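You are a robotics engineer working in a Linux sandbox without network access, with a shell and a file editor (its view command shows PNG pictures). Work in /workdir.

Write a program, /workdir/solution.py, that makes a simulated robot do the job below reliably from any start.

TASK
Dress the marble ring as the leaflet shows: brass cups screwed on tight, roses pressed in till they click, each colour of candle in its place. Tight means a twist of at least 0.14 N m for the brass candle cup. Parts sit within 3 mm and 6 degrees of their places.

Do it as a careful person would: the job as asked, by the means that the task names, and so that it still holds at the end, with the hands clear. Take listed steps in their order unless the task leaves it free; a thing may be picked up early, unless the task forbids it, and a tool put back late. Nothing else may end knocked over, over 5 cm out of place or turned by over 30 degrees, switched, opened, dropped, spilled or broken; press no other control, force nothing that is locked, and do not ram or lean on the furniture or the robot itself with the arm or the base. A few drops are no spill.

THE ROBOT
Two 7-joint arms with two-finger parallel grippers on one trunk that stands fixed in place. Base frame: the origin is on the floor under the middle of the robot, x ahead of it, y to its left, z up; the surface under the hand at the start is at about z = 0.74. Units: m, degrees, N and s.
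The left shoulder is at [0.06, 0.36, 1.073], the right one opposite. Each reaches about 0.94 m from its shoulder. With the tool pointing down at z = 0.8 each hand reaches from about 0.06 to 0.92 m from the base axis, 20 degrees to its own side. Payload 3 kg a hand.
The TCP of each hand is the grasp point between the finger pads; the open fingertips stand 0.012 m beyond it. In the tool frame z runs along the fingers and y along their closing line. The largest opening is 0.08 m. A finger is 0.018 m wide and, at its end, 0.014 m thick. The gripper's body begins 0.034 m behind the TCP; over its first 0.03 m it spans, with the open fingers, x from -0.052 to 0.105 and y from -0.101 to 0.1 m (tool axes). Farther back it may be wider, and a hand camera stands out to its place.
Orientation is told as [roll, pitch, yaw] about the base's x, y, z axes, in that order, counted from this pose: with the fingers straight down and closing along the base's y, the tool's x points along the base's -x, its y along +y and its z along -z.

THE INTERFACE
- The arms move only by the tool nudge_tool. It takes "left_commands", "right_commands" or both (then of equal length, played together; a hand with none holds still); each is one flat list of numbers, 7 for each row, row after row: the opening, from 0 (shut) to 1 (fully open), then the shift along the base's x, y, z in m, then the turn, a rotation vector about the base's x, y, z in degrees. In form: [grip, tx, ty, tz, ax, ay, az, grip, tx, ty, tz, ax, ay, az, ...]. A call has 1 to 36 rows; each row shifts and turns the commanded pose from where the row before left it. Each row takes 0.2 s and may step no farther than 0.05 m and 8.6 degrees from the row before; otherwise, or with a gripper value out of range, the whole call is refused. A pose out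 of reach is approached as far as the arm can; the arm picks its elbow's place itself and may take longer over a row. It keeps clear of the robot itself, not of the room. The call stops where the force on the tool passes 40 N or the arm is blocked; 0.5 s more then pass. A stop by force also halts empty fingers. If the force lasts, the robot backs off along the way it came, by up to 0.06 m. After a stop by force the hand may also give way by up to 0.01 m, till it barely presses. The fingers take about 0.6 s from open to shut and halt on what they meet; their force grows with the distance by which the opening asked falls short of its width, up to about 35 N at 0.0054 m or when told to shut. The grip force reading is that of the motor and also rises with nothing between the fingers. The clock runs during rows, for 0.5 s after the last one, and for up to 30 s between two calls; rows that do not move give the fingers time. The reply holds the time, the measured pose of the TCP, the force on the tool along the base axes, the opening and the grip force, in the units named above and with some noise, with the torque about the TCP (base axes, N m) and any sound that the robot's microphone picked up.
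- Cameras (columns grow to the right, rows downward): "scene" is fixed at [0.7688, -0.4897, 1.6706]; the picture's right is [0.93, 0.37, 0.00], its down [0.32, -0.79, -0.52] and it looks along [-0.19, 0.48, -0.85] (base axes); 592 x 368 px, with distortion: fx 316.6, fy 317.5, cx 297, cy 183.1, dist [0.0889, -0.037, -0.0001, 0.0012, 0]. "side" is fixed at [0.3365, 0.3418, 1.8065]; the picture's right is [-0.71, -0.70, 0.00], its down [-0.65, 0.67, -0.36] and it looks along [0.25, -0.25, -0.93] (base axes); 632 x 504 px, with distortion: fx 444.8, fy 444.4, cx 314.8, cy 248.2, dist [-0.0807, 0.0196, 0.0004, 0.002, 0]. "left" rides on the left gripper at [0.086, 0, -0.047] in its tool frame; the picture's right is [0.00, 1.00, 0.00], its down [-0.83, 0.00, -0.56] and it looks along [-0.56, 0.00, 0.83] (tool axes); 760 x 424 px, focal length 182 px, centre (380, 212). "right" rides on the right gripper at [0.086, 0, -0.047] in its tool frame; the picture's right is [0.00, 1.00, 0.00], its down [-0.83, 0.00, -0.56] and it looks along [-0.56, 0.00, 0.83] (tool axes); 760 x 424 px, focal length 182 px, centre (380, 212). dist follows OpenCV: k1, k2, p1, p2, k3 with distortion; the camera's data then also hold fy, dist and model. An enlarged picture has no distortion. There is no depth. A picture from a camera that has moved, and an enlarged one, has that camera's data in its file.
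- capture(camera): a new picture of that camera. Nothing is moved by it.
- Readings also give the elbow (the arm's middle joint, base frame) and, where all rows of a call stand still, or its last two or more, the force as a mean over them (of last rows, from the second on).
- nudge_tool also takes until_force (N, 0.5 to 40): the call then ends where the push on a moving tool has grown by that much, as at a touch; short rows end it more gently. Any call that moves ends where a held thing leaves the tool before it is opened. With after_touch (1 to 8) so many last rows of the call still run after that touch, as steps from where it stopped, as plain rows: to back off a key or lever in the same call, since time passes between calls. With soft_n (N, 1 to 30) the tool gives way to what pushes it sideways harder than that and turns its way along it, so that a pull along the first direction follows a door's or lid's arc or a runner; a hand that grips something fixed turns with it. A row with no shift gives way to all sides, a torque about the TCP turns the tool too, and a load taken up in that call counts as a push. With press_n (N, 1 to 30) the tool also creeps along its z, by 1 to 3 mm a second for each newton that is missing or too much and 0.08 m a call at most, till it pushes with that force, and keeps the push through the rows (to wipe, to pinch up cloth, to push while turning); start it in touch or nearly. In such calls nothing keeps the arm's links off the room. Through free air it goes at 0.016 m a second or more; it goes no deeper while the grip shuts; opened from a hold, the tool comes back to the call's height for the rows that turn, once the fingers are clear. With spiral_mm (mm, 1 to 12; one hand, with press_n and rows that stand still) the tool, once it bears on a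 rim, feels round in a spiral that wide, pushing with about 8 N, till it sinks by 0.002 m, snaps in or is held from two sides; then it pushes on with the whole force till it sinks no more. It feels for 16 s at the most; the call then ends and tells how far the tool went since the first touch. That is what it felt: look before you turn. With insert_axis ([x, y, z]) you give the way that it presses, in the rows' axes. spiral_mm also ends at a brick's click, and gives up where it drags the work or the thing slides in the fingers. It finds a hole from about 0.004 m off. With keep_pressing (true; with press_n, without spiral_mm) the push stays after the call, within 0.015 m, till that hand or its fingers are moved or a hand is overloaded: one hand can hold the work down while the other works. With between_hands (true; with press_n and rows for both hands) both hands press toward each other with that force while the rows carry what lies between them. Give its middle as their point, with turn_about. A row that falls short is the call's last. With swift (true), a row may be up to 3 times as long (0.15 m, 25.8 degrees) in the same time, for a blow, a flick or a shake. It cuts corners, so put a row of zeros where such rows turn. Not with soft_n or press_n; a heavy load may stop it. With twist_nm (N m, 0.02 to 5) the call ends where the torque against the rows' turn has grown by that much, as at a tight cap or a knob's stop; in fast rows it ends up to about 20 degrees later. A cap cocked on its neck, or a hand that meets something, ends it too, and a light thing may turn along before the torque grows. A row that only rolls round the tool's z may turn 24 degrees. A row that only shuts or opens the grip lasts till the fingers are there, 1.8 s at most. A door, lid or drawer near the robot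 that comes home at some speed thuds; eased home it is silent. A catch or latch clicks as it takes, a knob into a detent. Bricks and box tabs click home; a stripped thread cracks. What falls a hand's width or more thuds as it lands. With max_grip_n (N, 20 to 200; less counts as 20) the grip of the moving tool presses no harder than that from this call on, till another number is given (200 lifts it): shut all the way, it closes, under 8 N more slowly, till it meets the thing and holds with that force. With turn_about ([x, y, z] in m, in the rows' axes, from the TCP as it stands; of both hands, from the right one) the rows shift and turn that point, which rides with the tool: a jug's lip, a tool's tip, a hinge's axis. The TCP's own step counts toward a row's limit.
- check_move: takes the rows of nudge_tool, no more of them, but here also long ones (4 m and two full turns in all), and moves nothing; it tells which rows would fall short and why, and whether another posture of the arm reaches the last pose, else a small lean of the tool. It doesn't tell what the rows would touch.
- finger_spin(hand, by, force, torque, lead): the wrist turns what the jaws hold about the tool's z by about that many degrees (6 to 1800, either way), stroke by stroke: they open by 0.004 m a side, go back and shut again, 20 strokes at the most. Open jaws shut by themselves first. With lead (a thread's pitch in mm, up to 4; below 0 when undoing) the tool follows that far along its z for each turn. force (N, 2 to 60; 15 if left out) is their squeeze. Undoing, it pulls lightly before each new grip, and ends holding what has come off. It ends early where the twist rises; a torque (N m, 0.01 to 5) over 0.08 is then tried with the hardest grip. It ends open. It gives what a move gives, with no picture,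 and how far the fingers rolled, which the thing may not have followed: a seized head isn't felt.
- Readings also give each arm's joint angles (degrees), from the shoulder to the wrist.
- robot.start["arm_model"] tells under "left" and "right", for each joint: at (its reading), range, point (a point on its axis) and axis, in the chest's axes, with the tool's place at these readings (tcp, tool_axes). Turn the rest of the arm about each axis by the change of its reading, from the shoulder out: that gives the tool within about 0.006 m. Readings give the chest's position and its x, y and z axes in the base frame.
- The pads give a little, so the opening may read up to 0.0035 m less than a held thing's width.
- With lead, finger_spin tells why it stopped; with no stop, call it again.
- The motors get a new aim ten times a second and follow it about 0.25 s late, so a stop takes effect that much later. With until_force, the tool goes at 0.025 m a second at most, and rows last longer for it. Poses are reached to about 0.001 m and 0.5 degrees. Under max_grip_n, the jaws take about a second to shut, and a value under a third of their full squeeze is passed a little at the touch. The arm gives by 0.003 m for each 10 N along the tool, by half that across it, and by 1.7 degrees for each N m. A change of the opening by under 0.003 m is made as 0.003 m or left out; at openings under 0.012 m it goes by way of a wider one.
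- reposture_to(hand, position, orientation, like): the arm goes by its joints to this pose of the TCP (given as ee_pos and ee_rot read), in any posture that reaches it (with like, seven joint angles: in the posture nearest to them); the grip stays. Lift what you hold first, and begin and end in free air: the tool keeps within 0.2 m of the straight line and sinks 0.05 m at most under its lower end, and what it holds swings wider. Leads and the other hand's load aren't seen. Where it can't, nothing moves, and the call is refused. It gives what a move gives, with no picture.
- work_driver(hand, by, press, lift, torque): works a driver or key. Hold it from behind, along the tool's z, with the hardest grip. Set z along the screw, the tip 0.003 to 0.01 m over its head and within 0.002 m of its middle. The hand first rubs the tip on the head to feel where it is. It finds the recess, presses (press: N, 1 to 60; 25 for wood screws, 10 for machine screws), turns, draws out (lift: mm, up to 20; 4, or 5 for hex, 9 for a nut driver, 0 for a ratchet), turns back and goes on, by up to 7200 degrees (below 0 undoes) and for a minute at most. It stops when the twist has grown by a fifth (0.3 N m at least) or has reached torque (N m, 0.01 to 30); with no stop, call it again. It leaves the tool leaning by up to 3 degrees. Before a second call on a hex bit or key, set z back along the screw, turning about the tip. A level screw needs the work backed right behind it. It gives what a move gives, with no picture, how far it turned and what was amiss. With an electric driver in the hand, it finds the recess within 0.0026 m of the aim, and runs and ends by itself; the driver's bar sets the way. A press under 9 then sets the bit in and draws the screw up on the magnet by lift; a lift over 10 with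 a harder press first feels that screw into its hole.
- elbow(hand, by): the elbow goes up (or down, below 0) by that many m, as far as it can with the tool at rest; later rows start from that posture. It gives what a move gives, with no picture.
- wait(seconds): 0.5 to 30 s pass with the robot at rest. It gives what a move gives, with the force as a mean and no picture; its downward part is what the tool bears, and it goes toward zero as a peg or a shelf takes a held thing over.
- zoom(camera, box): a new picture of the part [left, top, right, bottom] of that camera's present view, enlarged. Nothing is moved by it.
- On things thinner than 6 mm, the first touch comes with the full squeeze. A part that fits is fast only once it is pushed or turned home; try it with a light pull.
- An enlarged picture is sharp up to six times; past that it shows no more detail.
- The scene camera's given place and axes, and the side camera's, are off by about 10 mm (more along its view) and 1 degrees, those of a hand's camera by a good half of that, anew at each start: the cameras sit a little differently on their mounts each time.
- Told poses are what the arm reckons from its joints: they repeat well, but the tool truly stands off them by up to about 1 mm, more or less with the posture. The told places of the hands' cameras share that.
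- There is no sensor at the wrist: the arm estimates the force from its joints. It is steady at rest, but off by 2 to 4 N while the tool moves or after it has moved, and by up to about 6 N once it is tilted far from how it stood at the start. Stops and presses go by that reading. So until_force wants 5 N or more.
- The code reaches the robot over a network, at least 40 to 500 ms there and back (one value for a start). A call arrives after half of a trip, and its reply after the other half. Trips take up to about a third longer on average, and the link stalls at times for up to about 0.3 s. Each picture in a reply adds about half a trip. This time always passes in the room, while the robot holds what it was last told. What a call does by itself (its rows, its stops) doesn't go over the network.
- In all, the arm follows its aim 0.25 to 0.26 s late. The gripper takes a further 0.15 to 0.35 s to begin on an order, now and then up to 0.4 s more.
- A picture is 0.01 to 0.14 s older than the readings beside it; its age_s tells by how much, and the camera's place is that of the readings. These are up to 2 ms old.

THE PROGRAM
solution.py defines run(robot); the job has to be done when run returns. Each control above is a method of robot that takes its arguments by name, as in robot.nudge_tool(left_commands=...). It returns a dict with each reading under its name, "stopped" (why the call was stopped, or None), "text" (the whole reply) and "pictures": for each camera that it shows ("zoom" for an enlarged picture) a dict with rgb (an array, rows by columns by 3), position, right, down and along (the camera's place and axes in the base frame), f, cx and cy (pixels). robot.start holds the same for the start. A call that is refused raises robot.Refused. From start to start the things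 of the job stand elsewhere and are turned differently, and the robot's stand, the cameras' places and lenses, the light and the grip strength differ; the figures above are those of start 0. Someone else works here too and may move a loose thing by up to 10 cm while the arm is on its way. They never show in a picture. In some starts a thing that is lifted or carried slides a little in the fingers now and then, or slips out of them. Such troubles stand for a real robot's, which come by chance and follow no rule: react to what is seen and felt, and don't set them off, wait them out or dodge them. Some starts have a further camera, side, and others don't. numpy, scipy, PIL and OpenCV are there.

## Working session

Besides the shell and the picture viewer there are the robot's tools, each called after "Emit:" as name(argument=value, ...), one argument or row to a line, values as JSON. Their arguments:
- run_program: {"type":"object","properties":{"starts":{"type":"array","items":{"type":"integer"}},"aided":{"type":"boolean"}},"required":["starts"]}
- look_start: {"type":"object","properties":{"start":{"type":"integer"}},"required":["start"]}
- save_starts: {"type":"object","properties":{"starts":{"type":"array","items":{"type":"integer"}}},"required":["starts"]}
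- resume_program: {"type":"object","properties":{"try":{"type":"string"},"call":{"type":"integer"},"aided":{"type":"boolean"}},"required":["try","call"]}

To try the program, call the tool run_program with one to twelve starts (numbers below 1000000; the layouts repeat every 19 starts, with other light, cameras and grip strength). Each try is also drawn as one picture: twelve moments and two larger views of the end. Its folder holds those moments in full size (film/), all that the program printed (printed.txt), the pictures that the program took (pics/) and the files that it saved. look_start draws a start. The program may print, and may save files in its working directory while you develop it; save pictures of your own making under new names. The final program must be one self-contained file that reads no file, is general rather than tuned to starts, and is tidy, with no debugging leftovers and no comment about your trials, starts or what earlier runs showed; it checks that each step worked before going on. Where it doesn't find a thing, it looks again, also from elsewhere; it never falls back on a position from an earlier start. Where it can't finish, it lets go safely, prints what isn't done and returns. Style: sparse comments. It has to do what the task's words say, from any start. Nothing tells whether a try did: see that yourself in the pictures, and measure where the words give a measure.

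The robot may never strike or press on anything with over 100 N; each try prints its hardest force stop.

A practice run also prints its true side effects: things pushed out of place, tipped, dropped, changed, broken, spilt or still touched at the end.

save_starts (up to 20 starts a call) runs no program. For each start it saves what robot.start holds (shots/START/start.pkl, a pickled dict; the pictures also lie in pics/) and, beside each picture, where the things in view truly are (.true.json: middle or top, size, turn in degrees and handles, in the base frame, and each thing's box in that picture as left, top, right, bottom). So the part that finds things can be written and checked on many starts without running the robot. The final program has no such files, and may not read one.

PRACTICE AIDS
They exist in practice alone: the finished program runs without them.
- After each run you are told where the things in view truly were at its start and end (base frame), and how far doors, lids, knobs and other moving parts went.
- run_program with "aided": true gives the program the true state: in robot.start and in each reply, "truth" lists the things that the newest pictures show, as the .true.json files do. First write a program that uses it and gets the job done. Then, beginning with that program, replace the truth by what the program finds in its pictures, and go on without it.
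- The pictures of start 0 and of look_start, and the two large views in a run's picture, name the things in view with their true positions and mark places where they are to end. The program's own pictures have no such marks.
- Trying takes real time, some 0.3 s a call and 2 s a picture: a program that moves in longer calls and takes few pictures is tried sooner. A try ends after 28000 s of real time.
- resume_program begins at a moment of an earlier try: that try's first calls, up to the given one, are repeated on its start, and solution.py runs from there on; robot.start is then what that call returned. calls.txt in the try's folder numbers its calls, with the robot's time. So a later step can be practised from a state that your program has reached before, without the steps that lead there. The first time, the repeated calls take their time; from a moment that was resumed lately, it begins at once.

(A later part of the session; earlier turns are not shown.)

```bash
cd /workdir && cat src/e_job.py src/z_debug.py
```

```text
def hand_points(width):
    """Points on the underside of the hand, in the tool frame."""
    def slab(xs, ys, z):
        return [(x, y, z) for x in xs for y in ys]

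    across = np.linspace(-0.101, 0.101, 21)
    points = slab((-0.022, 0.0, 0.022), across, -0.034) + slab((-0.037, -0.052), (-0.017, 0.0, 0.017), -0.044)
    points += slab(np.linspace(0.03, 0.106, 7), (-0.018, 0.0, 0.018), -0.049)
    points += [(x, y, -0.09) for x, y, _ in 0.06 * heading(np.arange(0.0, 360.0, 20.0))]
    for outward, z in ((0.0, TIP), (0.007, TIP), (0.014, TIP), (0.02, -0.005), (0.026, -0.014)):
        points += slab((-0.009, 0.0, 0.009), (-width / 2 - outward, width / 2 + outward), z)
    return np.array(points)


class Stance(NamedTuple):
    """How a hand stands at a place: its yaw, how far it can turn on from there, and how awkward that is."""
    cost: float
    yaw: float
    span: float = 0.0


class Job:
    def __init__(self, robot):
        self.robot = robot
        self.hands = [Hand(robot, "left"), Hand(robot, "right")]
        self.ring = self.survey = self.candle_seats = None
        self.loose = []
        self.seated = set()

    # Finding things

    def park(self, hand):
        home = np.array([0.35, 0.45 * hand.sign, 1.05])
        if np.linalg.norm(hand.tcp - home) > 0.01:
            self.fly(hand, home, 0.0)

    def use(self, hand):
        for other in self.hands:
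            if other is not hand:
                self.park(other)

    def fly(self, hand, goal, yaw, lean=0.0):
        """Goes to a pose over the top of everything."""
        self.cross(hand, hand.within_reach(goal, yaw, lean), yaw, lean, TABLE_GUESS + 0.22)

    def cross(self, hand, goal, yaw, lean, z):
        stops = [(level(hand.tcp, z), hand.yaw, hand.lean)] * 2 if hand.tcp[2] < z - 0.005 else []
        if goal[2] < z - 0.005:
            stops += [(level(goal, z), yaw, lean)] * 2
        stopped = hand.play(hand.rows(stops + [(goal, yaw, lean)]))
        if stopped:
            raise Trouble(f"the {hand.side} hand was stopped on its way: {stopped}")

    def look_down(self, hand, point, yaw, back, height):
        eye = point - back * heading(yaw) + height * UP
        self.fly(hand, eye - attitude(yaw) @ CAMERA_AT, yaw)

    def seek_ring(self, hand):
        """The ring, roughly, as seen from above it."""
        middle = np.array([0.6, 0.0, TABLE_GUESS + RING_HEIGHT])
        near = self.ring.centre if self.ring else middle
        ring = find_ring(hand.capture(), near, 0.3)
        for x, y in ((0.0, 0.0), (-0.1, 0.15), (-0.1, -0.15), (0.1, 0.15), (0.1, -0.15)):
            self.look_down(hand, ring.centre if ring else near + [x, y, 0.0], 0.0, 0.11, 0.32)
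            above, ring = ring, find_ring(hand.capture(), near, 0.3)
            if above and ring and gap(above.centre, ring.centre) < 0.04:
                return ring
        raise Trouble("the ring is not seen")

    def calibrate(self, hand):
        ring = self.seek_ring(hand)
        pictures = [hand.zoom(ring.rim, 0.015).picture]
        hand.white = marble_white(hand.view(pictures[0]), ring)
        for yaw, back, side, height in ((0, 0.1, 0.13, 0.22), (0, 0.1, -0.09, 0.22), (-90, 0.07, 0.0, 0.22),
                                        (-180, 0.07, 0.0, 0.24), (-90, 0.11, 0.0, 0.32)):
            self.look_down(hand, ring.centre + [0.0, side * hand.sign, 0.0], yaw * hand.sign, back, height)
            pictures.append(hand.zoom(ring.rim, 0.012).picture)
        hand.mount, found = fit_mount(pictures, hand.white, ring)
        hand.raise_camera(ring.centre[2] - found.centre[2])
        self.ring = Ring(level(found.centre, ring.centre[2]), found.bow)

    def gauge_height(self):
        """The pictures leave the table's height open; a light touch on the marble settles it."""
        spots = [(hand, self.ring.seat(seat) + TIP * UP) for hand in self.hands for seat in HOLES]
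        stance, hand, spot = min(((self.stance(hand, spot, 0.0), hand, spot) for hand, spot in spots),
                                 key=lambda option: option[0].cost + option[1].stretch(option[2]))
        self.use(hand)
        hand.width = 0.0
        self.travel(hand, spot + 0.03 * UP, stance.yaw)
        touched = hand.go(spot - 0.025 * UP, step=0.002, until_force=5)
        rise = hand.tcp[2] - spot[2] - 0.0003
        hand.go(hand.tcp + 0.05 * UP)
        if not touched:
            raise Trouble("the ring's top was not felt")
        for each in self.hands:
            each.raise_camera(rise)
        for point in (self.ring.centre, *(part.foot for part in self.loose)):
            point[2] += rise

    def find_ring_again(self, hand):
        ring = self.seek_ring(hand)
        view = hand.zoom(ring.rim, 0.015)
        self.ring = fit_ring(view, ring, self.seated)

    def take_survey(self):
        views = []
        for hand in self.hands:
            self.use(hand)
            hand.width = MAX_OPENING
            for x, y, yaw in ((-0.25, 0.42, 0), (-0.25, 0.12, 0), (-0.03, 0.14, 0), (0.1, 0.14, -180),
                              (0.1, 0.42, -180), (-0.03, 0.42, 0)):
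                self.fly(hand, self.ring.centre + [x, y * hand.sign, 0.266], yaw * hand.sign)
                views.append(hand.capture())
        self.survey = Survey(views, self.ring)
        self.loose = [part for part in self.survey.parts if gap(part.foot, self.ring.centre) > RING_OUTER]

    def study_leaflet(self):
        foot = level(self.ring.centre + [0.19, 0.0, 0.0], self.ring.table)
        for (x, y), hand in itertools.product(((-0.02, 0.05), (-0.1, 0.15)), self.hands[::-1]):
            self.use(hand)
            self.fly(hand, self.ring.centre + [x, y * hand.sign, 0.28], 0.0, -15.0)
            for side in (-0.1, 0.1):
                corners = [foot + [0.05, side + reach, 0.09] for reach in (-0.22, 0.22)]
                self.candle_seats = read_leaflet(hand.zoom(corners, 0.05), foot)
                if self.candle_seats:
                    return
        raise Trouble("the leaflet's plan cannot be read")

    # Room for the hands

    def placed(self, kind, seat):
        rest = {CUP: 0.0, ROSE: -0.012}.get(kind, kind.rest)
        return Pose(kind, self.ring.seat(seat) + rest * UP)

    def heights(self, without=None):
        survey, height = self.survey, self.survey.height.copy()
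        height[survey.near(self.ring.centre, RING_OUTER + 0.002)] = RING_HEIGHT - 0.006
        for turn in (-13.0, 0.0, 13.0):
            height[survey.near(self.ring.centre + RING_OUTER * heading(self.ring.bow + turn), 0.016)] = 0.02
        for part in self.loose + [self.placed(*entry) for entry in self.seated]:
            if part is not without:
                close = survey.near(part.foot, part.kind.width / 2 + 0.003)
                height[close] = np.maximum(height[close], part.at(part.kind.height)[2] - self.ring.table)
        return height

    def clearance(self, height, points):
        """The level distance from each point to the nearest thing that is as high."""
        cells = (points[..., :2] - self.survey.cells[0, 0, :2]) / Survey.CELL
        low = np.maximum(cells.reshape(-1, 2).min(0).astype(int) - 12, 0)
        high = cells.reshape(-1, 2).max(0).astype(int) + 13
        crop = height[low[0]:high[0], low[1]:high[1]]
        levels = np.arange(0.0, 0.3, 0.004)
        stack = np.array([cv2.distanceTransform(np.uint8(crop <= z), cv2.DIST_L2, 5) for z in levels])
        layer = np.clip((points[..., 2] - self.ring.table - 0.003) // 0.004, 0, len(levels) - 1)
        where = np.array([layer, cells[..., 0] - low[0], cells[..., 1] - low[1]])
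        return ndimage.map_coordinates(np.minimum(stack, 12.0), where, order=1, mode="nearest") * Survey.CELL

    def stance(self, hand, tcp, width, without=None, turning=False):
        """The best yaw for a hand at a place."""
        stretch = hand.stretch(tcp)
        if stretch > REACH:
            return Stance(np.inf, 0.0)
        height = self.heights(without)
        yaws = hand.yaws(tcp)
        axes = np.array([attitude(yaw) for yaw in yaws]).transpose(0, 2, 1)
        room = self.clearance(height, tcp + hand_points(width) @ axes).min(1)
        sight = self.clearance(height, tcp + np.linspace([0.0, 0.0, TIP], CAMERA_AT, 9)[2:] @ axes).min(1)
        cost = 10 * ramp(room, 0.03, 0.0) ** 2 + 0.7 * ramp(sight, 0.015, 0.0) + np.abs(yaws) / 400
        cost += 3 * ramp(stretch, 0.68, REACH) + 2 * ramp(hand.sign * tcp[1], 0.0, -0.4)
        cost[room < 0.004] = np.inf
        spans = np.zeros_like(yaws)
        if turning:
            free = room >= min(0.02, 0.7 * room.max())
            for k in range(1, len(yaws)):
                spans[k] = min(spans[k - 1] + yaws[k] - yaws[k - 1], 150.0) * (free[k] and free[k - 1])
            cost += np.where(spans >= 20.0, 150.0 / (spans + 1.0), np.inf)
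        best = cost.argmin()
        return Stance(cost[best], yaws[best], spans[best])

    def travel(self, hand, goal, yaw, hang=TIP, without=None):
        """Goes up, across and down to goal, just high enough to clear what lies on the way."""
        way = (goal - hand.tcp)[:2]
        offsets = self.survey.cells[..., :2] - hand.tcp[:2]
        along = np.clip(offsets @ way / max(way @ way, 1e-9), 0.0, 1.0)
        distance = np.linalg.norm(offsets - along[..., None] * way, axis=-1)
        height = self.heights(without)
        lowest = max(height[distance < 0.06].max(initial=0.073) + hang, height[distance < 0.125].max() - 0.034)
        self.cross(hand, goal, yaw, 0.0, self.ring.table + lowest + 0.02)

    # Handling

    def sight(self, hand, part, search):
        view = hand.zoom([part.foot, part.at(part.kind.height)], part.kind.width / 2 + search + 0.006)
        pose, share = fit_outline(view, part, ON_THE_LEVEL, search)
        if share < 0.45:
            raise Trouble(f"the {part.kind.name} is not where it was")
        return pose

    def held(self, hand, kind):
        """The pose of the part between the pads."""
        if abs(hand.opening - kind.width) > 0.004:
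            raise Trouble(f"the {kind.name} is not in the hand")
        guess = Pose(kind, hand.tcp - kind.grip * UP)
        view = hand.zoom([guess.foot, guess.at(kind.height)], kind.width / 2 + 0.012)
        pose, share = fit_outline(view, guess, in_the_grip(hand.axes), 0.008)
        if share < 0.35:
            raise Trouble(f"the {kind.name} sits askew in the hand")
        return pose

    def pick(self, hand, part, yaw):
        kind = part.kind
        hand.width = kind.width + 0.018
        self.travel(hand, part.at(kind.grip + 0.09), yaw)
        seen = self.sight(hand, part, 0.008)
        hand.go(seen.at(kind.height + TIP + 0.004))
        if hand.go(seen.at(kind.grip), step=0.005, until_force=8):
            raise Trouble(f"something is in the way of the {kind.name}")
        seen = self.sight(hand, seen, 0.005)
        hand.settle(seen.at(kind.grip), yaw, 0.0)
        hand.grip(0.0)
        self.loose.remove(part)
        if abs(hand.opening - kind.width) > 0.004:
            raise Trouble(f"the {kind.name} was not gripped")
        if hand.go(hand.tcp + (part.buried + 0.015) * UP, step=0.012):
            raise Trouble(f"the {kind.name} did not come up")

    def aim(self, hand, kind, seat):
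        """The middle of a seat, on the level of the ring's top, as seen from close by; or None."""
        expected = self.ring.seat(seat)
        if kind is ROSE:
            return find_hole(hand.zoom(expected, 0.022), expected, 0.01)
        try:
            return self.sight(hand, Pose(STUD if kind is CUP else CUP, expected), 0.01).foot
        except Trouble:
            return None

    def seat_stance(self, hand, kind, seat):
        tcp = self.ring.seat(seat) + (kind.rest + kind.grip) * UP
        return self.stance(hand, tcp, kind.width + 0.016, turning=kind is CUP)

    def insert(self, hand, kind, seat):
        """Lowers the held part into its seat; returns the stance and the seat's place."""
        for _ in range(4):
            stance = self.seat_stance(hand, kind, seat)
            if stance.cost == np.inf:
                raise Trouble(f"there is no room for the hand at the {kind.name}'s seat")
            hover = self.ring.seat(seat) + (kind.entry + kind.grip + 0.045) * UP
            if gap(hover, hand.tcp) < 0.012 and abs(stance.yaw - hand.yaw) < 3.0:
                hand.go(hover)
            else:
                self.travel(hand, hover, stance.yaw, kind.grip)
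            target = self.aim(hand, kind, seat)
            if target is None:
                self.find_ring_again(hand)
                continue
            lead = hand.tcp - self.held(hand, kind).foot
            above = target + lead + (kind.entry + 0.004) * UP
            if hand.go(above, step=0.02):
                raise Trouble(f"the {kind.name} was lost over the ring")
            hand.settle(above, stance.yaw, 0.0)
            hand.go(target + lead + (kind.rest - 0.004) * UP, step=0.002, until_force=6)
            if kind is CUP or (hand.tcp - lead - target)[2] > kind.rest + 0.004:
                hand.play([[0.0] * 6] * 5, press_n=8, spiral_mm=4)
            if abs(hand.opening - kind.width) > 0.004:
                raise Trouble(f"the {kind.name} was lost over the ring")
            if (hand.tcp - lead - target)[2] < kind.rest + 0.003:
                return stance, target
            hand.go(hand.tcp + 0.02 * UP, step=0.01)
        raise Trouble(f"the {kind.name} does not go into its seat")

    def screw(self, hand, stance):
        """Turns the cup until it twice in a row resists the set torque without giving."""
        turned = firm = 0
        while firm < 2:
            if turned > 1800:
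                raise Trouble("the cup does not get tight")
            if hand.yaw - (stance.yaw - stance.span) < min(stance.span, 60.0) - 1.0:
                hand.play(hand.rolls(stance.yaw))
            by = hand.yaw - (stance.yaw - stance.span)
            reply = hand.take(self.robot.finger_spin(hand=hand.side, by=by, force=20, torque=0.25, lead=1.0))
            hand.width = CUP.width + 0.016
            rolled = abs(reply["fingers rolled"])
            firm = firm + 1 if reply["stopped"] and "twist" in reply["stopped"] and rolled < 10 else 0
            turned += max(rolled, 10)

    def press(self, hand):
        for force in (20, 26, 30):
            hand.play([[0.0] * 6] * 10, press_n=force)
            if "snap" in hand.reply["text"] or "click" in hand.reply["text"]:
                return
        raise Trouble("the rose did not click")

    def let_go(self, hand, kind):
        for _ in range(3):
            if hand.force[2] > 5.0:
                hand.go(hand.tcp + 0.0002 * min(hand.force[2], 25.0) * UP)
        hand.grip(kind.width + 0.016)
        hand.go(hand.tcp + (kind.height - kind.grip + 0.05) * UP, step=0.02)

    def fit(self, hand, kind, seat):
        stance, target = self.insert(hand, kind, seat)
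        if kind is CUP:
            hand.grip(kind.width + 0.016)
            cup = self.sight(hand, Pose(CUP, target + kind.rest * UP), 0.005)
            hand.settle(cup.at(kind.grip), stance.yaw, 0.0)
            self.screw(hand, stance)
        elif kind is ROSE:
            self.press(hand)
        self.let_go(hand, kind)
        self.sight(hand, self.placed(kind, seat).moved(target - self.ring.seat(seat)), 0.006)
        self.seated.add((kind, seat))
        if kind is CUP:
            self.find_ring_again(hand)

    def hand_over(self, hand, kind):
        """Puts the held part where both hands reach it."""
        def awkward(tcp):
            return max(each.stretch(tcp) for each in self.hands)

        if kind is CUP:
            points = self.survey.cells[::3, ::3].reshape(-1, 3).astype(float)
            points = points[(points[:, 0] > 0.38) & (points[:, 0] < 0.7) & (np.abs(points[:, 1]) < 0.2)]
            points[:, 2] = self.ring.table
            room = self.clearance(self.heights(), points)
            spot = points[(room - 0.1 * np.abs(points[:, 1]) - 0.05 * np.abs(points[:, 0] - 0.45)).argmax()]
            stance = self.stance(hand, spot + kind.grip * UP, kind.width + 0.016)
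            self.travel(hand, spot + (kind.grip + 0.012) * UP, stance.yaw, kind.grip)
            hand.go(spot + (kind.grip - 0.006) * UP, step=0.002, until_force=6)
        else:
            free = [seat for seat in (HOLES if kind is ROSE else STUDS) if not self.taken(kind, seat)]
            _, target = self.insert(hand, kind, min(free, key=lambda seat: awkward(self.ring.seat(seat))))
            spot = target + kind.rest * UP
        self.let_go(hand, kind)
        self.loose.append(Pose(kind, spot, UP, 0.0 if kind is CUP else kind.entry - kind.rest))

    def taken(self, kind, seat):
        return any((other, seat) in self.seated for other in (CANDLES if kind in CANDLES else [kind]))

    def advance(self, kind, seats):
        """Shares out the loose parts among the seats, and brings one of them to the farthest seat."""
        parts = [part for part in self.loose if part.kind is kind]
        if not parts:
            raise Trouble(f"no loose {kind.name} is seen")
        picks = [[self.stance(hand, part.at(kind.grip), kind.width + 0.018, part) for hand in self.hands]
                 for part in parts]
        pick_cost = np.array([[stance.cost for stance in row] for row in picks])
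        seat_cost = np.array([[self.seat_stance(hand, kind, seat).cost for hand in self.hands] for seat in seats])
        direct = pick_cost[:, None] + seat_cost
        shared = pick_cost.min(1)[:, None] + seat_cost.min(1) + 6.0
        cost = np.minimum(direct.min(2), shared)
        pairs = [pair for pair in zip(*linear_sum_assignment(np.minimum(cost, 1e3))) if cost[pair] < np.inf]
        if not pairs:
            raise Trouble(f"no {kind.name} can be reached")
        i, j = max(pairs, key=lambda pair: self.ring.seat(seats[pair[1]])[0])
        passing = shared[i, j] < direct[i, j].min()
        choice = (pick_cost[i] if passing else direct[i, j]).argmin()
        hand = self.hands[choice]
        self.use(hand)
        self.pick(hand, parts[i], picks[i][choice].yaw)
        if passing:
            self.hand_over(hand, kind)
        else:
            self.fit(hand, kind, seats[j])

    def recover(self):
        for hand in self.hands:
            hand.grip(max(hand.width, hand.opening + 0.016) if hand.width == 0.0 else hand.width)
            self.park(hand)
        self.take_survey()

    def fill(self, kind, seats):
        for _ in range(2 * len(seats) + 5):
            try:
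                self.advance(kind, [seat for seat in seats if (kind, seat) not in self.seated])
            except Trouble as trouble:
                print(f"{trouble}; looking again")
                self.recover()
            if all((kind, seat) in self.seated for seat in seats):
                return
        raise Trouble(f"a {kind.name} could not be fitted")

    def dress(self):
        for hand in self.hands:
            self.use(hand)
            self.calibrate(hand)
        self.study_leaflet()
        self.take_survey()
        self.gauge_height()
        self.fill(CUP, STUDS)
        self.fill(ROSE, HOLES)
        for kind in CANDLES:
            self.fill(kind, [self.candle_seats[kind]])


def run(robot):
    job = Job(robot)
    try:
        job.dress()
        print("The ring is dressed.")
    except Trouble as trouble:
        print(f"Not finished: {trouble}.")
    for hand in job.hands:
        job.park(hand)


import pickle as _pk, traceback as _tb, builtins as _bi
_LOG = open('o.txt', 'w', buffering=1); _FITS = []; _ST = {'t': 0, 'truth': {}, 'n': 0}
def _log(*a): _bi.print('%3d %4.0f' % (_ST['n'], _ST['t']), *a, file=_LOG)
def print(*a): _log('PRINT', *a); _bi.print(str(a[0])[:150])
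def _r(x, n=1): return (np.array(x) * 1000).round(n).tolist()
def _truth(name, p):
    c = [t for t in _ST.get('now', []) if name in t['name'].replace('dinner ', '').replace('candle cup', 'cup')]
    return min(c, key=lambda t: gap(t['centre'], p)) if c else None
class _Spy:
    def __init__(s, robot): s.robot = robot; s.start = robot.start; s.Refused = robot.Refused
    def __getattr__(s, name):
        def call(**k):
            r = getattr(s.robot, name)(**k); _ST['n'] += 1; _ST['t'] = r.get('time_s', _ST['t'])
            if 'left_ee_pos' in r: _ST['tcps'] = [np.array(r[h + '_ee_pos']) for h in ('left', 'right')]
            if r.get('truth'):
                _ST['now'] = r['truth']
                for t in r['truth']:
                    L = _ST['truth'].setdefault(t['name'], [])
                    c = np.array(t['centre']); tcps = _ST.get('tcps', [np.zeros(3)])
                    if not any(np.linalg.norm(c - q) < 0.006 for q in L):
                        L.append(c)
                        if _ST['n'] > 0 and min(np.linalg.norm(c - p) for p in tcps) > 0.07: _log('TRUTH', t['name'], t['centre'], t['tilt'], t['yaw'])
            side = k.get('hand') or k.get('camera') or ('left' if 'left_commands' in k else 'right')
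            opts = {a: (round(float(b), 1) if isinstance(b, float) else b) for a, b in k.items() if not a.endswith('commands') and a not in ('hand', 'camera', 'box', 'lead', 'force')}
            extra = [l[:110] for l in r['text'].split('\n') if not l.startswith(('time_s', 'left', 'right', 'chest', 'fingers rolled', 'strokes', 'stopped')) and l.strip()]
            if name == 'finger_spin' and not r['stopped']: _ST['roll'] = _ST.get('roll', 0) + r['fingers rolled']
            elif name not in ('zoom', 'capture') and (opts or r['stopped'] or extra):
                _log('  ', name[:5], side[0], opts, _r(r[side + '_ee_pos']), r[side + '_ee_rot'], 'F', r[side + '_ft_force'], 'o', r[side + '_opening'], r.get('fingers rolled', ''), (r['stopped'] or '')[:70], extra or '')
            return r
        return call
_fit0 = fit_outline
def fit_outline(view, pose, freedoms, search):
    p, q = _fit0(view, pose, freedoms, search)
    t = _truth(pose.kind.name, p.foot)
    _FITS.append(dict(n=_ST['n'], picture={k: v for k, v in view.picture.items() if k != 'rgb'}, eye=view.eye, axes=view.axes, white=view.white, kind=pose.kind.name, guess=(pose.foot, pose.axis, pose.buried), fit=(p.foot, p.axis), share=q, freedoms=np.array(freedoms), search=search, truth=t))
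    _log('fit', pose.kind.name, 'held' if len(freedoms) == 5 else '', 'q %.2f' % q, 'moved', _r(p.foot - pose.foot), 'tilt %.1f' % np.degrees(np.arccos(min(1, p.axis[2]))),
         ('err', _r(p.at(p.kind.height / 2) - t['centre']), t['tilt']) if t else '')
    return p, q
def _wrap(name, show):
    f = getattr(Job, name)
    def g(self, *a, **k):
        try: out = f(self, *a, **k)
        except Trouble as e: _log(name, 'TROUBLE', e); raise
        _log(name, show(self, a, out)); return out
    setattr(Job, name, g)
_wrap('calibrate', lambda s, a, o: (a[0].side, _r(a[0].mount), _r(s.ring.centre), round(s.ring.bow, 1)))
_wrap('gauge_height', lambda s, a, o: _r(s.ring.centre))
_wrap('find_ring_again', lambda s, a, o: (_r(s.ring.centre), round(s.ring.bow, 1)))
_wrap('study_leaflet', lambda s, a, o: list(s.candle_seats.values()))
_wrap('take_survey', lambda s, a, o: [(p.kind.name[:4], _r(p.foot, 0), round(float(p.axis[2]), 1)) for p in s.loose])
_wrap('pick', lambda s, a, o: (a[0].side, a[1].kind.name, _r(a[1].foot, 0), round(a[2]), a[0].opening))
_wrap('aim', lambda s, a, o: (a[2], None if o is None else _r(o - s.ring.seat(a[2]))))
_wrap('insert', lambda s, a, o: (a[2], np.round(o[0], 1).tolist()))
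_wrap('screw', lambda s, a, o: ('rolled', _ST.pop('roll', 0)))
_wrap('fit', lambda s, a, o: ('DONE', a[1].name, a[2]))
_wrap('hand_over', lambda s, a, o: _r(s.loose[-1].foot))
_run0 = run
def run(robot):
    for t in robot.start.get('truth', []): _ST['truth'].setdefault(t['name'], []).append(np.array(t['centre']))
    try: _run0(_Spy(robot))
    except Exception: _log(_tb.format_exc()); raise
    finally: _pk.dump(_FITS, open('fits.pkl', 'wb'))
```

```bash
cd /workdir && cat ed.py sm.py off.py t_sur.py t_st.py t_err.py && ls shots runs | head -80
```

```text
def sub(path,*pairs):
    s=open('src/'+path+'.py').read()
    for a,b in pairs:
        assert s.count(a)==1,(s.count(a),a)
        s=s.replace(a,b)
    open('src/'+path+'.py','w').write(s)
import sys,glob,re,numpy as np
for d in sorted(glob.glob('runs/%s_start*'%sys.argv[1]),key=lambda d:int(d.split('start')[1])):
    if len(sys.argv)>2 and d.split('start')[1] not in sys.argv[2:]: continue
    try: L=open(d+'/o.txt').read().split('\n')
    except OSError: print(d,'no log'); continue
    print('==',d,'done',sum("'DONE'" in l for l in L),'rolled',[int(float(x)) for x in re.findall(r"'rolled', ([\d.]+)",'\n'.join(L))])
    last=''
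    for l in L:
        m=re.search(r"held q ([\d.]+) moved (\[.*?\]) tilt ([\d.]+)",l)
        odd=m and (np.linalg.norm(eval(m[2]))>5.5 or float(m[3])>3.5 or float(m[1])<0.6)
        if odd or re.search(r'PRINT|Error|hand_over|set_down|aim \(\d, None|left the tool|thud|crack|slid|NOTE',l) or ('TRUTH' in l and not re.search('cake|leaflet|cream',l) and int(l.split()[0])>62 and not re.search(r'ring.* 0 |0.779\]|0.769\]|0.8[1-4]3\]',l)): print(l[:210])
import pickle,time,glob,json,re,sys
def source(*names): return ''.join(open(f'src/{n}.py').read() for n in names)
def truth(s):
    T={}
    for f in glob.glob(f'shots/{s}/pics/*.true.json'):
        for t in json.load(open(f))['things']: T[t['name'],tuple(t['centre'])]=t
    return list(T.values())
def load(s):
    D=pickle.load(open(glob.glob(f'runs/01[23]_start{s}/data.pkl')[0],'rb')); CAL=pickle.load(open('cal.pkl','rb')); out={}
    for side in('left','right'):
        m,w,c,b=CAL[s,side]; dz=D['touch'].get(side,0.7763)-0.0123-c[2]
        p=[p for sd,p,_,_ in D['cal'] if sd==side][0]
        m=m.copy(); m[:3]+=dz*np.array([p['right'][2],p['down'][2],p['along'][2]])
        out[side]=(m,w,Ring(c+dz*UP,b))
    V={k:[View(p,*out[sd][:2]) for sd,p,_,_ in D[k]] for k in('cal','survey','leaf','tips')}
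    return V,out['left'][2]
def fits(run):
    F=pickle.load(open(run+'/fits.pkl','rb')); K={k.name:k for k in(CUP,ROSE,STUD,*CANDLES)}
    J={j:json.load(open(j)) for j in sorted(glob.glob(run+'/pics/*_zoom.json')) if 'true' not in j}
    for f in F:
        g=[j[:-4]+'png' for j,c in J.items() if np.allclose(c['position'],f['picture']['position'],atol=2e-4) and abs(c['f']-f['picture']['f'])<0.5 and abs(c['cx']-f['picture']['cx'])<1 and abs(c['cy']-f['picture']['cy'])<1]
        if not g: continue
        p=dict(f['picture']); p['rgb']=cv2.imread(g[0])[...,::-1].copy()
        v=View(p,np.zeros(6),f['white']); v.eye,v.axes=f['eye'],f['axes']; f['view']=v; f['K']=K[f['kind']]
        yield f
def overlay(f,poses,w=380,mask=False):
    v=f['view']; im=v.rgb[::1,::1,::-1].copy()
    if mask: im=np.dstack([np.uint8(200*tint(v.chroma,f['K'].tint))]*3)
    for p,c in zip(poses,((0,255,0),(255,0,0),(0,255,255))):
        for u in v.project(p.outline(v)[0]): cv2.circle(im,tuple(np.round(u).astype(int).tolist()),1,c,-1)
    im=np.ascontiguousarray(im[::-1,380-w//2:380+w//2][:,::-1]); cv2.putText(im,'%d %.2f'%(f['n'],f['share']),(4,16),0,0.5,(0,0,255),1); return im
def grid(ims,cols,out='v/a.png',s=1):
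    ims=list(ims); ims+=[0*ims[0]]*(-len(ims)%cols)
    cv2.imwrite(out,cv2.resize(np.vstack([np.hstack(ims[i:i+cols]) for i in range(0,len(ims),cols)]),None,fx=s,fy=s,interpolation=cv2.INTER_AREA))
exec(open('off.py').read()); exec(source('a_core','b_ring','c_survey','d_shapes').replace("            for kind in (CUP, ROSE, *CANDLES):\n","            BL.append((name,middle,len(k),width,length,heights.min(),heights.max()))\n            for kind in (CUP, ROSE, *CANDLES):\n"))
G={}
for s in range(10):
    BL=[]; V,ring=load(s); sv=Survey(V['survey'],ring,[]); T=truth(s)
    print(s,len(sv.parts),[(p.kind.name,p.foot.round(3).tolist()) for p in sv.parts if min(gap(t['centre'],p.foot) for t in T if p.kind.name.split()[0] in t['name'])>0.004 or abs(p.foot[2]-0.745)>0.007])
    for b in BL:
        t=min(T,key=lambda t:gap(t['centre'],b[1])); G.setdefault((b[0],t['name'] if gap(t['centre'],b[1])<0.02 else '?'),[]).append([b[2],*(np.array(b[3:])*1000)])
for k in sorted(G): x=np.array(G[k]); print(k,len(x),x.min(0).round(),x.max(0).round())
exec(open('off.py').read()); exec(source('a_core','b_ring','c_survey','d_shapes','e_job'))
class R: pass
def job(s):
    V,ring=load(s); r=R(); r.start=pickle.load(open(f'shots/{s}/start.pkl','rb'))
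    j=Job(r); j.ring=ring; j.survey=Survey(V['survey'],ring); j.loose=list(j.survey.parts); return j
if __name__=='__main__':
  for s in map(int,sys.argv[1:]):
    j=job(s)
    for p in j.loose: print(p.kind.name,p.foot.round(3),[np.round(j.stance(h,p.at(p.kind.grip),p.kind.width+0.018,p),1).tolist() for h in j.hands])
    for seat in STUDS: print(seat,[np.round(j.seat_stance(h,CUP,seat),1).tolist() for h in j.hands])
    H=j.heights(); im=cv2.applyColorMap(np.uint8(np.clip(H/0.15,0,1)*255),cv2.COLORMAP_TURBO)[::-1,::-1]
    cv2.imwrite(f'v/h{s}.png',cv2.resize(im,None,fx=2,fy=2,interpolation=cv2.INTER_NEAREST))
exec(open('off.py').read()); exec(source('a_core','b_ring','c_survey','d_shapes'))
K={k.name:k for k in(CUP,ROSE,STUD,*CANDLES)}; G={}
for d in sorted(sum([glob.glob(f'runs/{a}_start*') for a in sys.argv[1:]],[])):
    for f in pickle.load(open(d+'/fits.pkl','rb')):
        if f['truth'] and f['share']>0.4:
            k=K[f['kind']]; t=np.array(f['truth']['centre']); e=Pose(k,*f['fit']).at(k.height/2)-t
            if np.linalg.norm(e)>0.01: continue
            a=heading(bearing(t-f['eye'])); el=np.degrees(np.arctan2(f['eye'][2]-t[2],gap(t,f['eye'])))
            key=(k.name if k not in CANDLES[:3] else 'tall',len(f['freedoms']),round(f['search'],3),f['guess'][2]>0)
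            G.setdefault(key,[]).append([e@a*1e3,e@np.cross(UP,a)*1e3,e[2]*1e3,el,np.linalg.norm(t-f['eye'])*1e3,f['share']*100,np.degrees(np.arccos(min(1,f['fit'][1][2])))])
for k in sorted(G): x=np.array(G[k]); print(k,len(x),x.mean(0).round(1),x.std(0)[:3].round(1),'qmin',x[:,5].min().round())
runs:
002_start1
003_start0
004_start0
005_start1
005_start4
006_start0
007_start0
008_start0
009_start0
010_start0
011_start0
012_start0
012_start1
012_start2
012_start3
012_start4
012_start5
012_start6
012_start7
012_start8
012_start9
013_start0
015_start1
016_start0
016_start10
016_start2
016_start3
016_start4
016_start5
016_start6
016_start7
016_start8
016_start9

shots:
0
1
10
11
12
13
14
15
16
17
18
2
3
4
5
6
7
8
9
```

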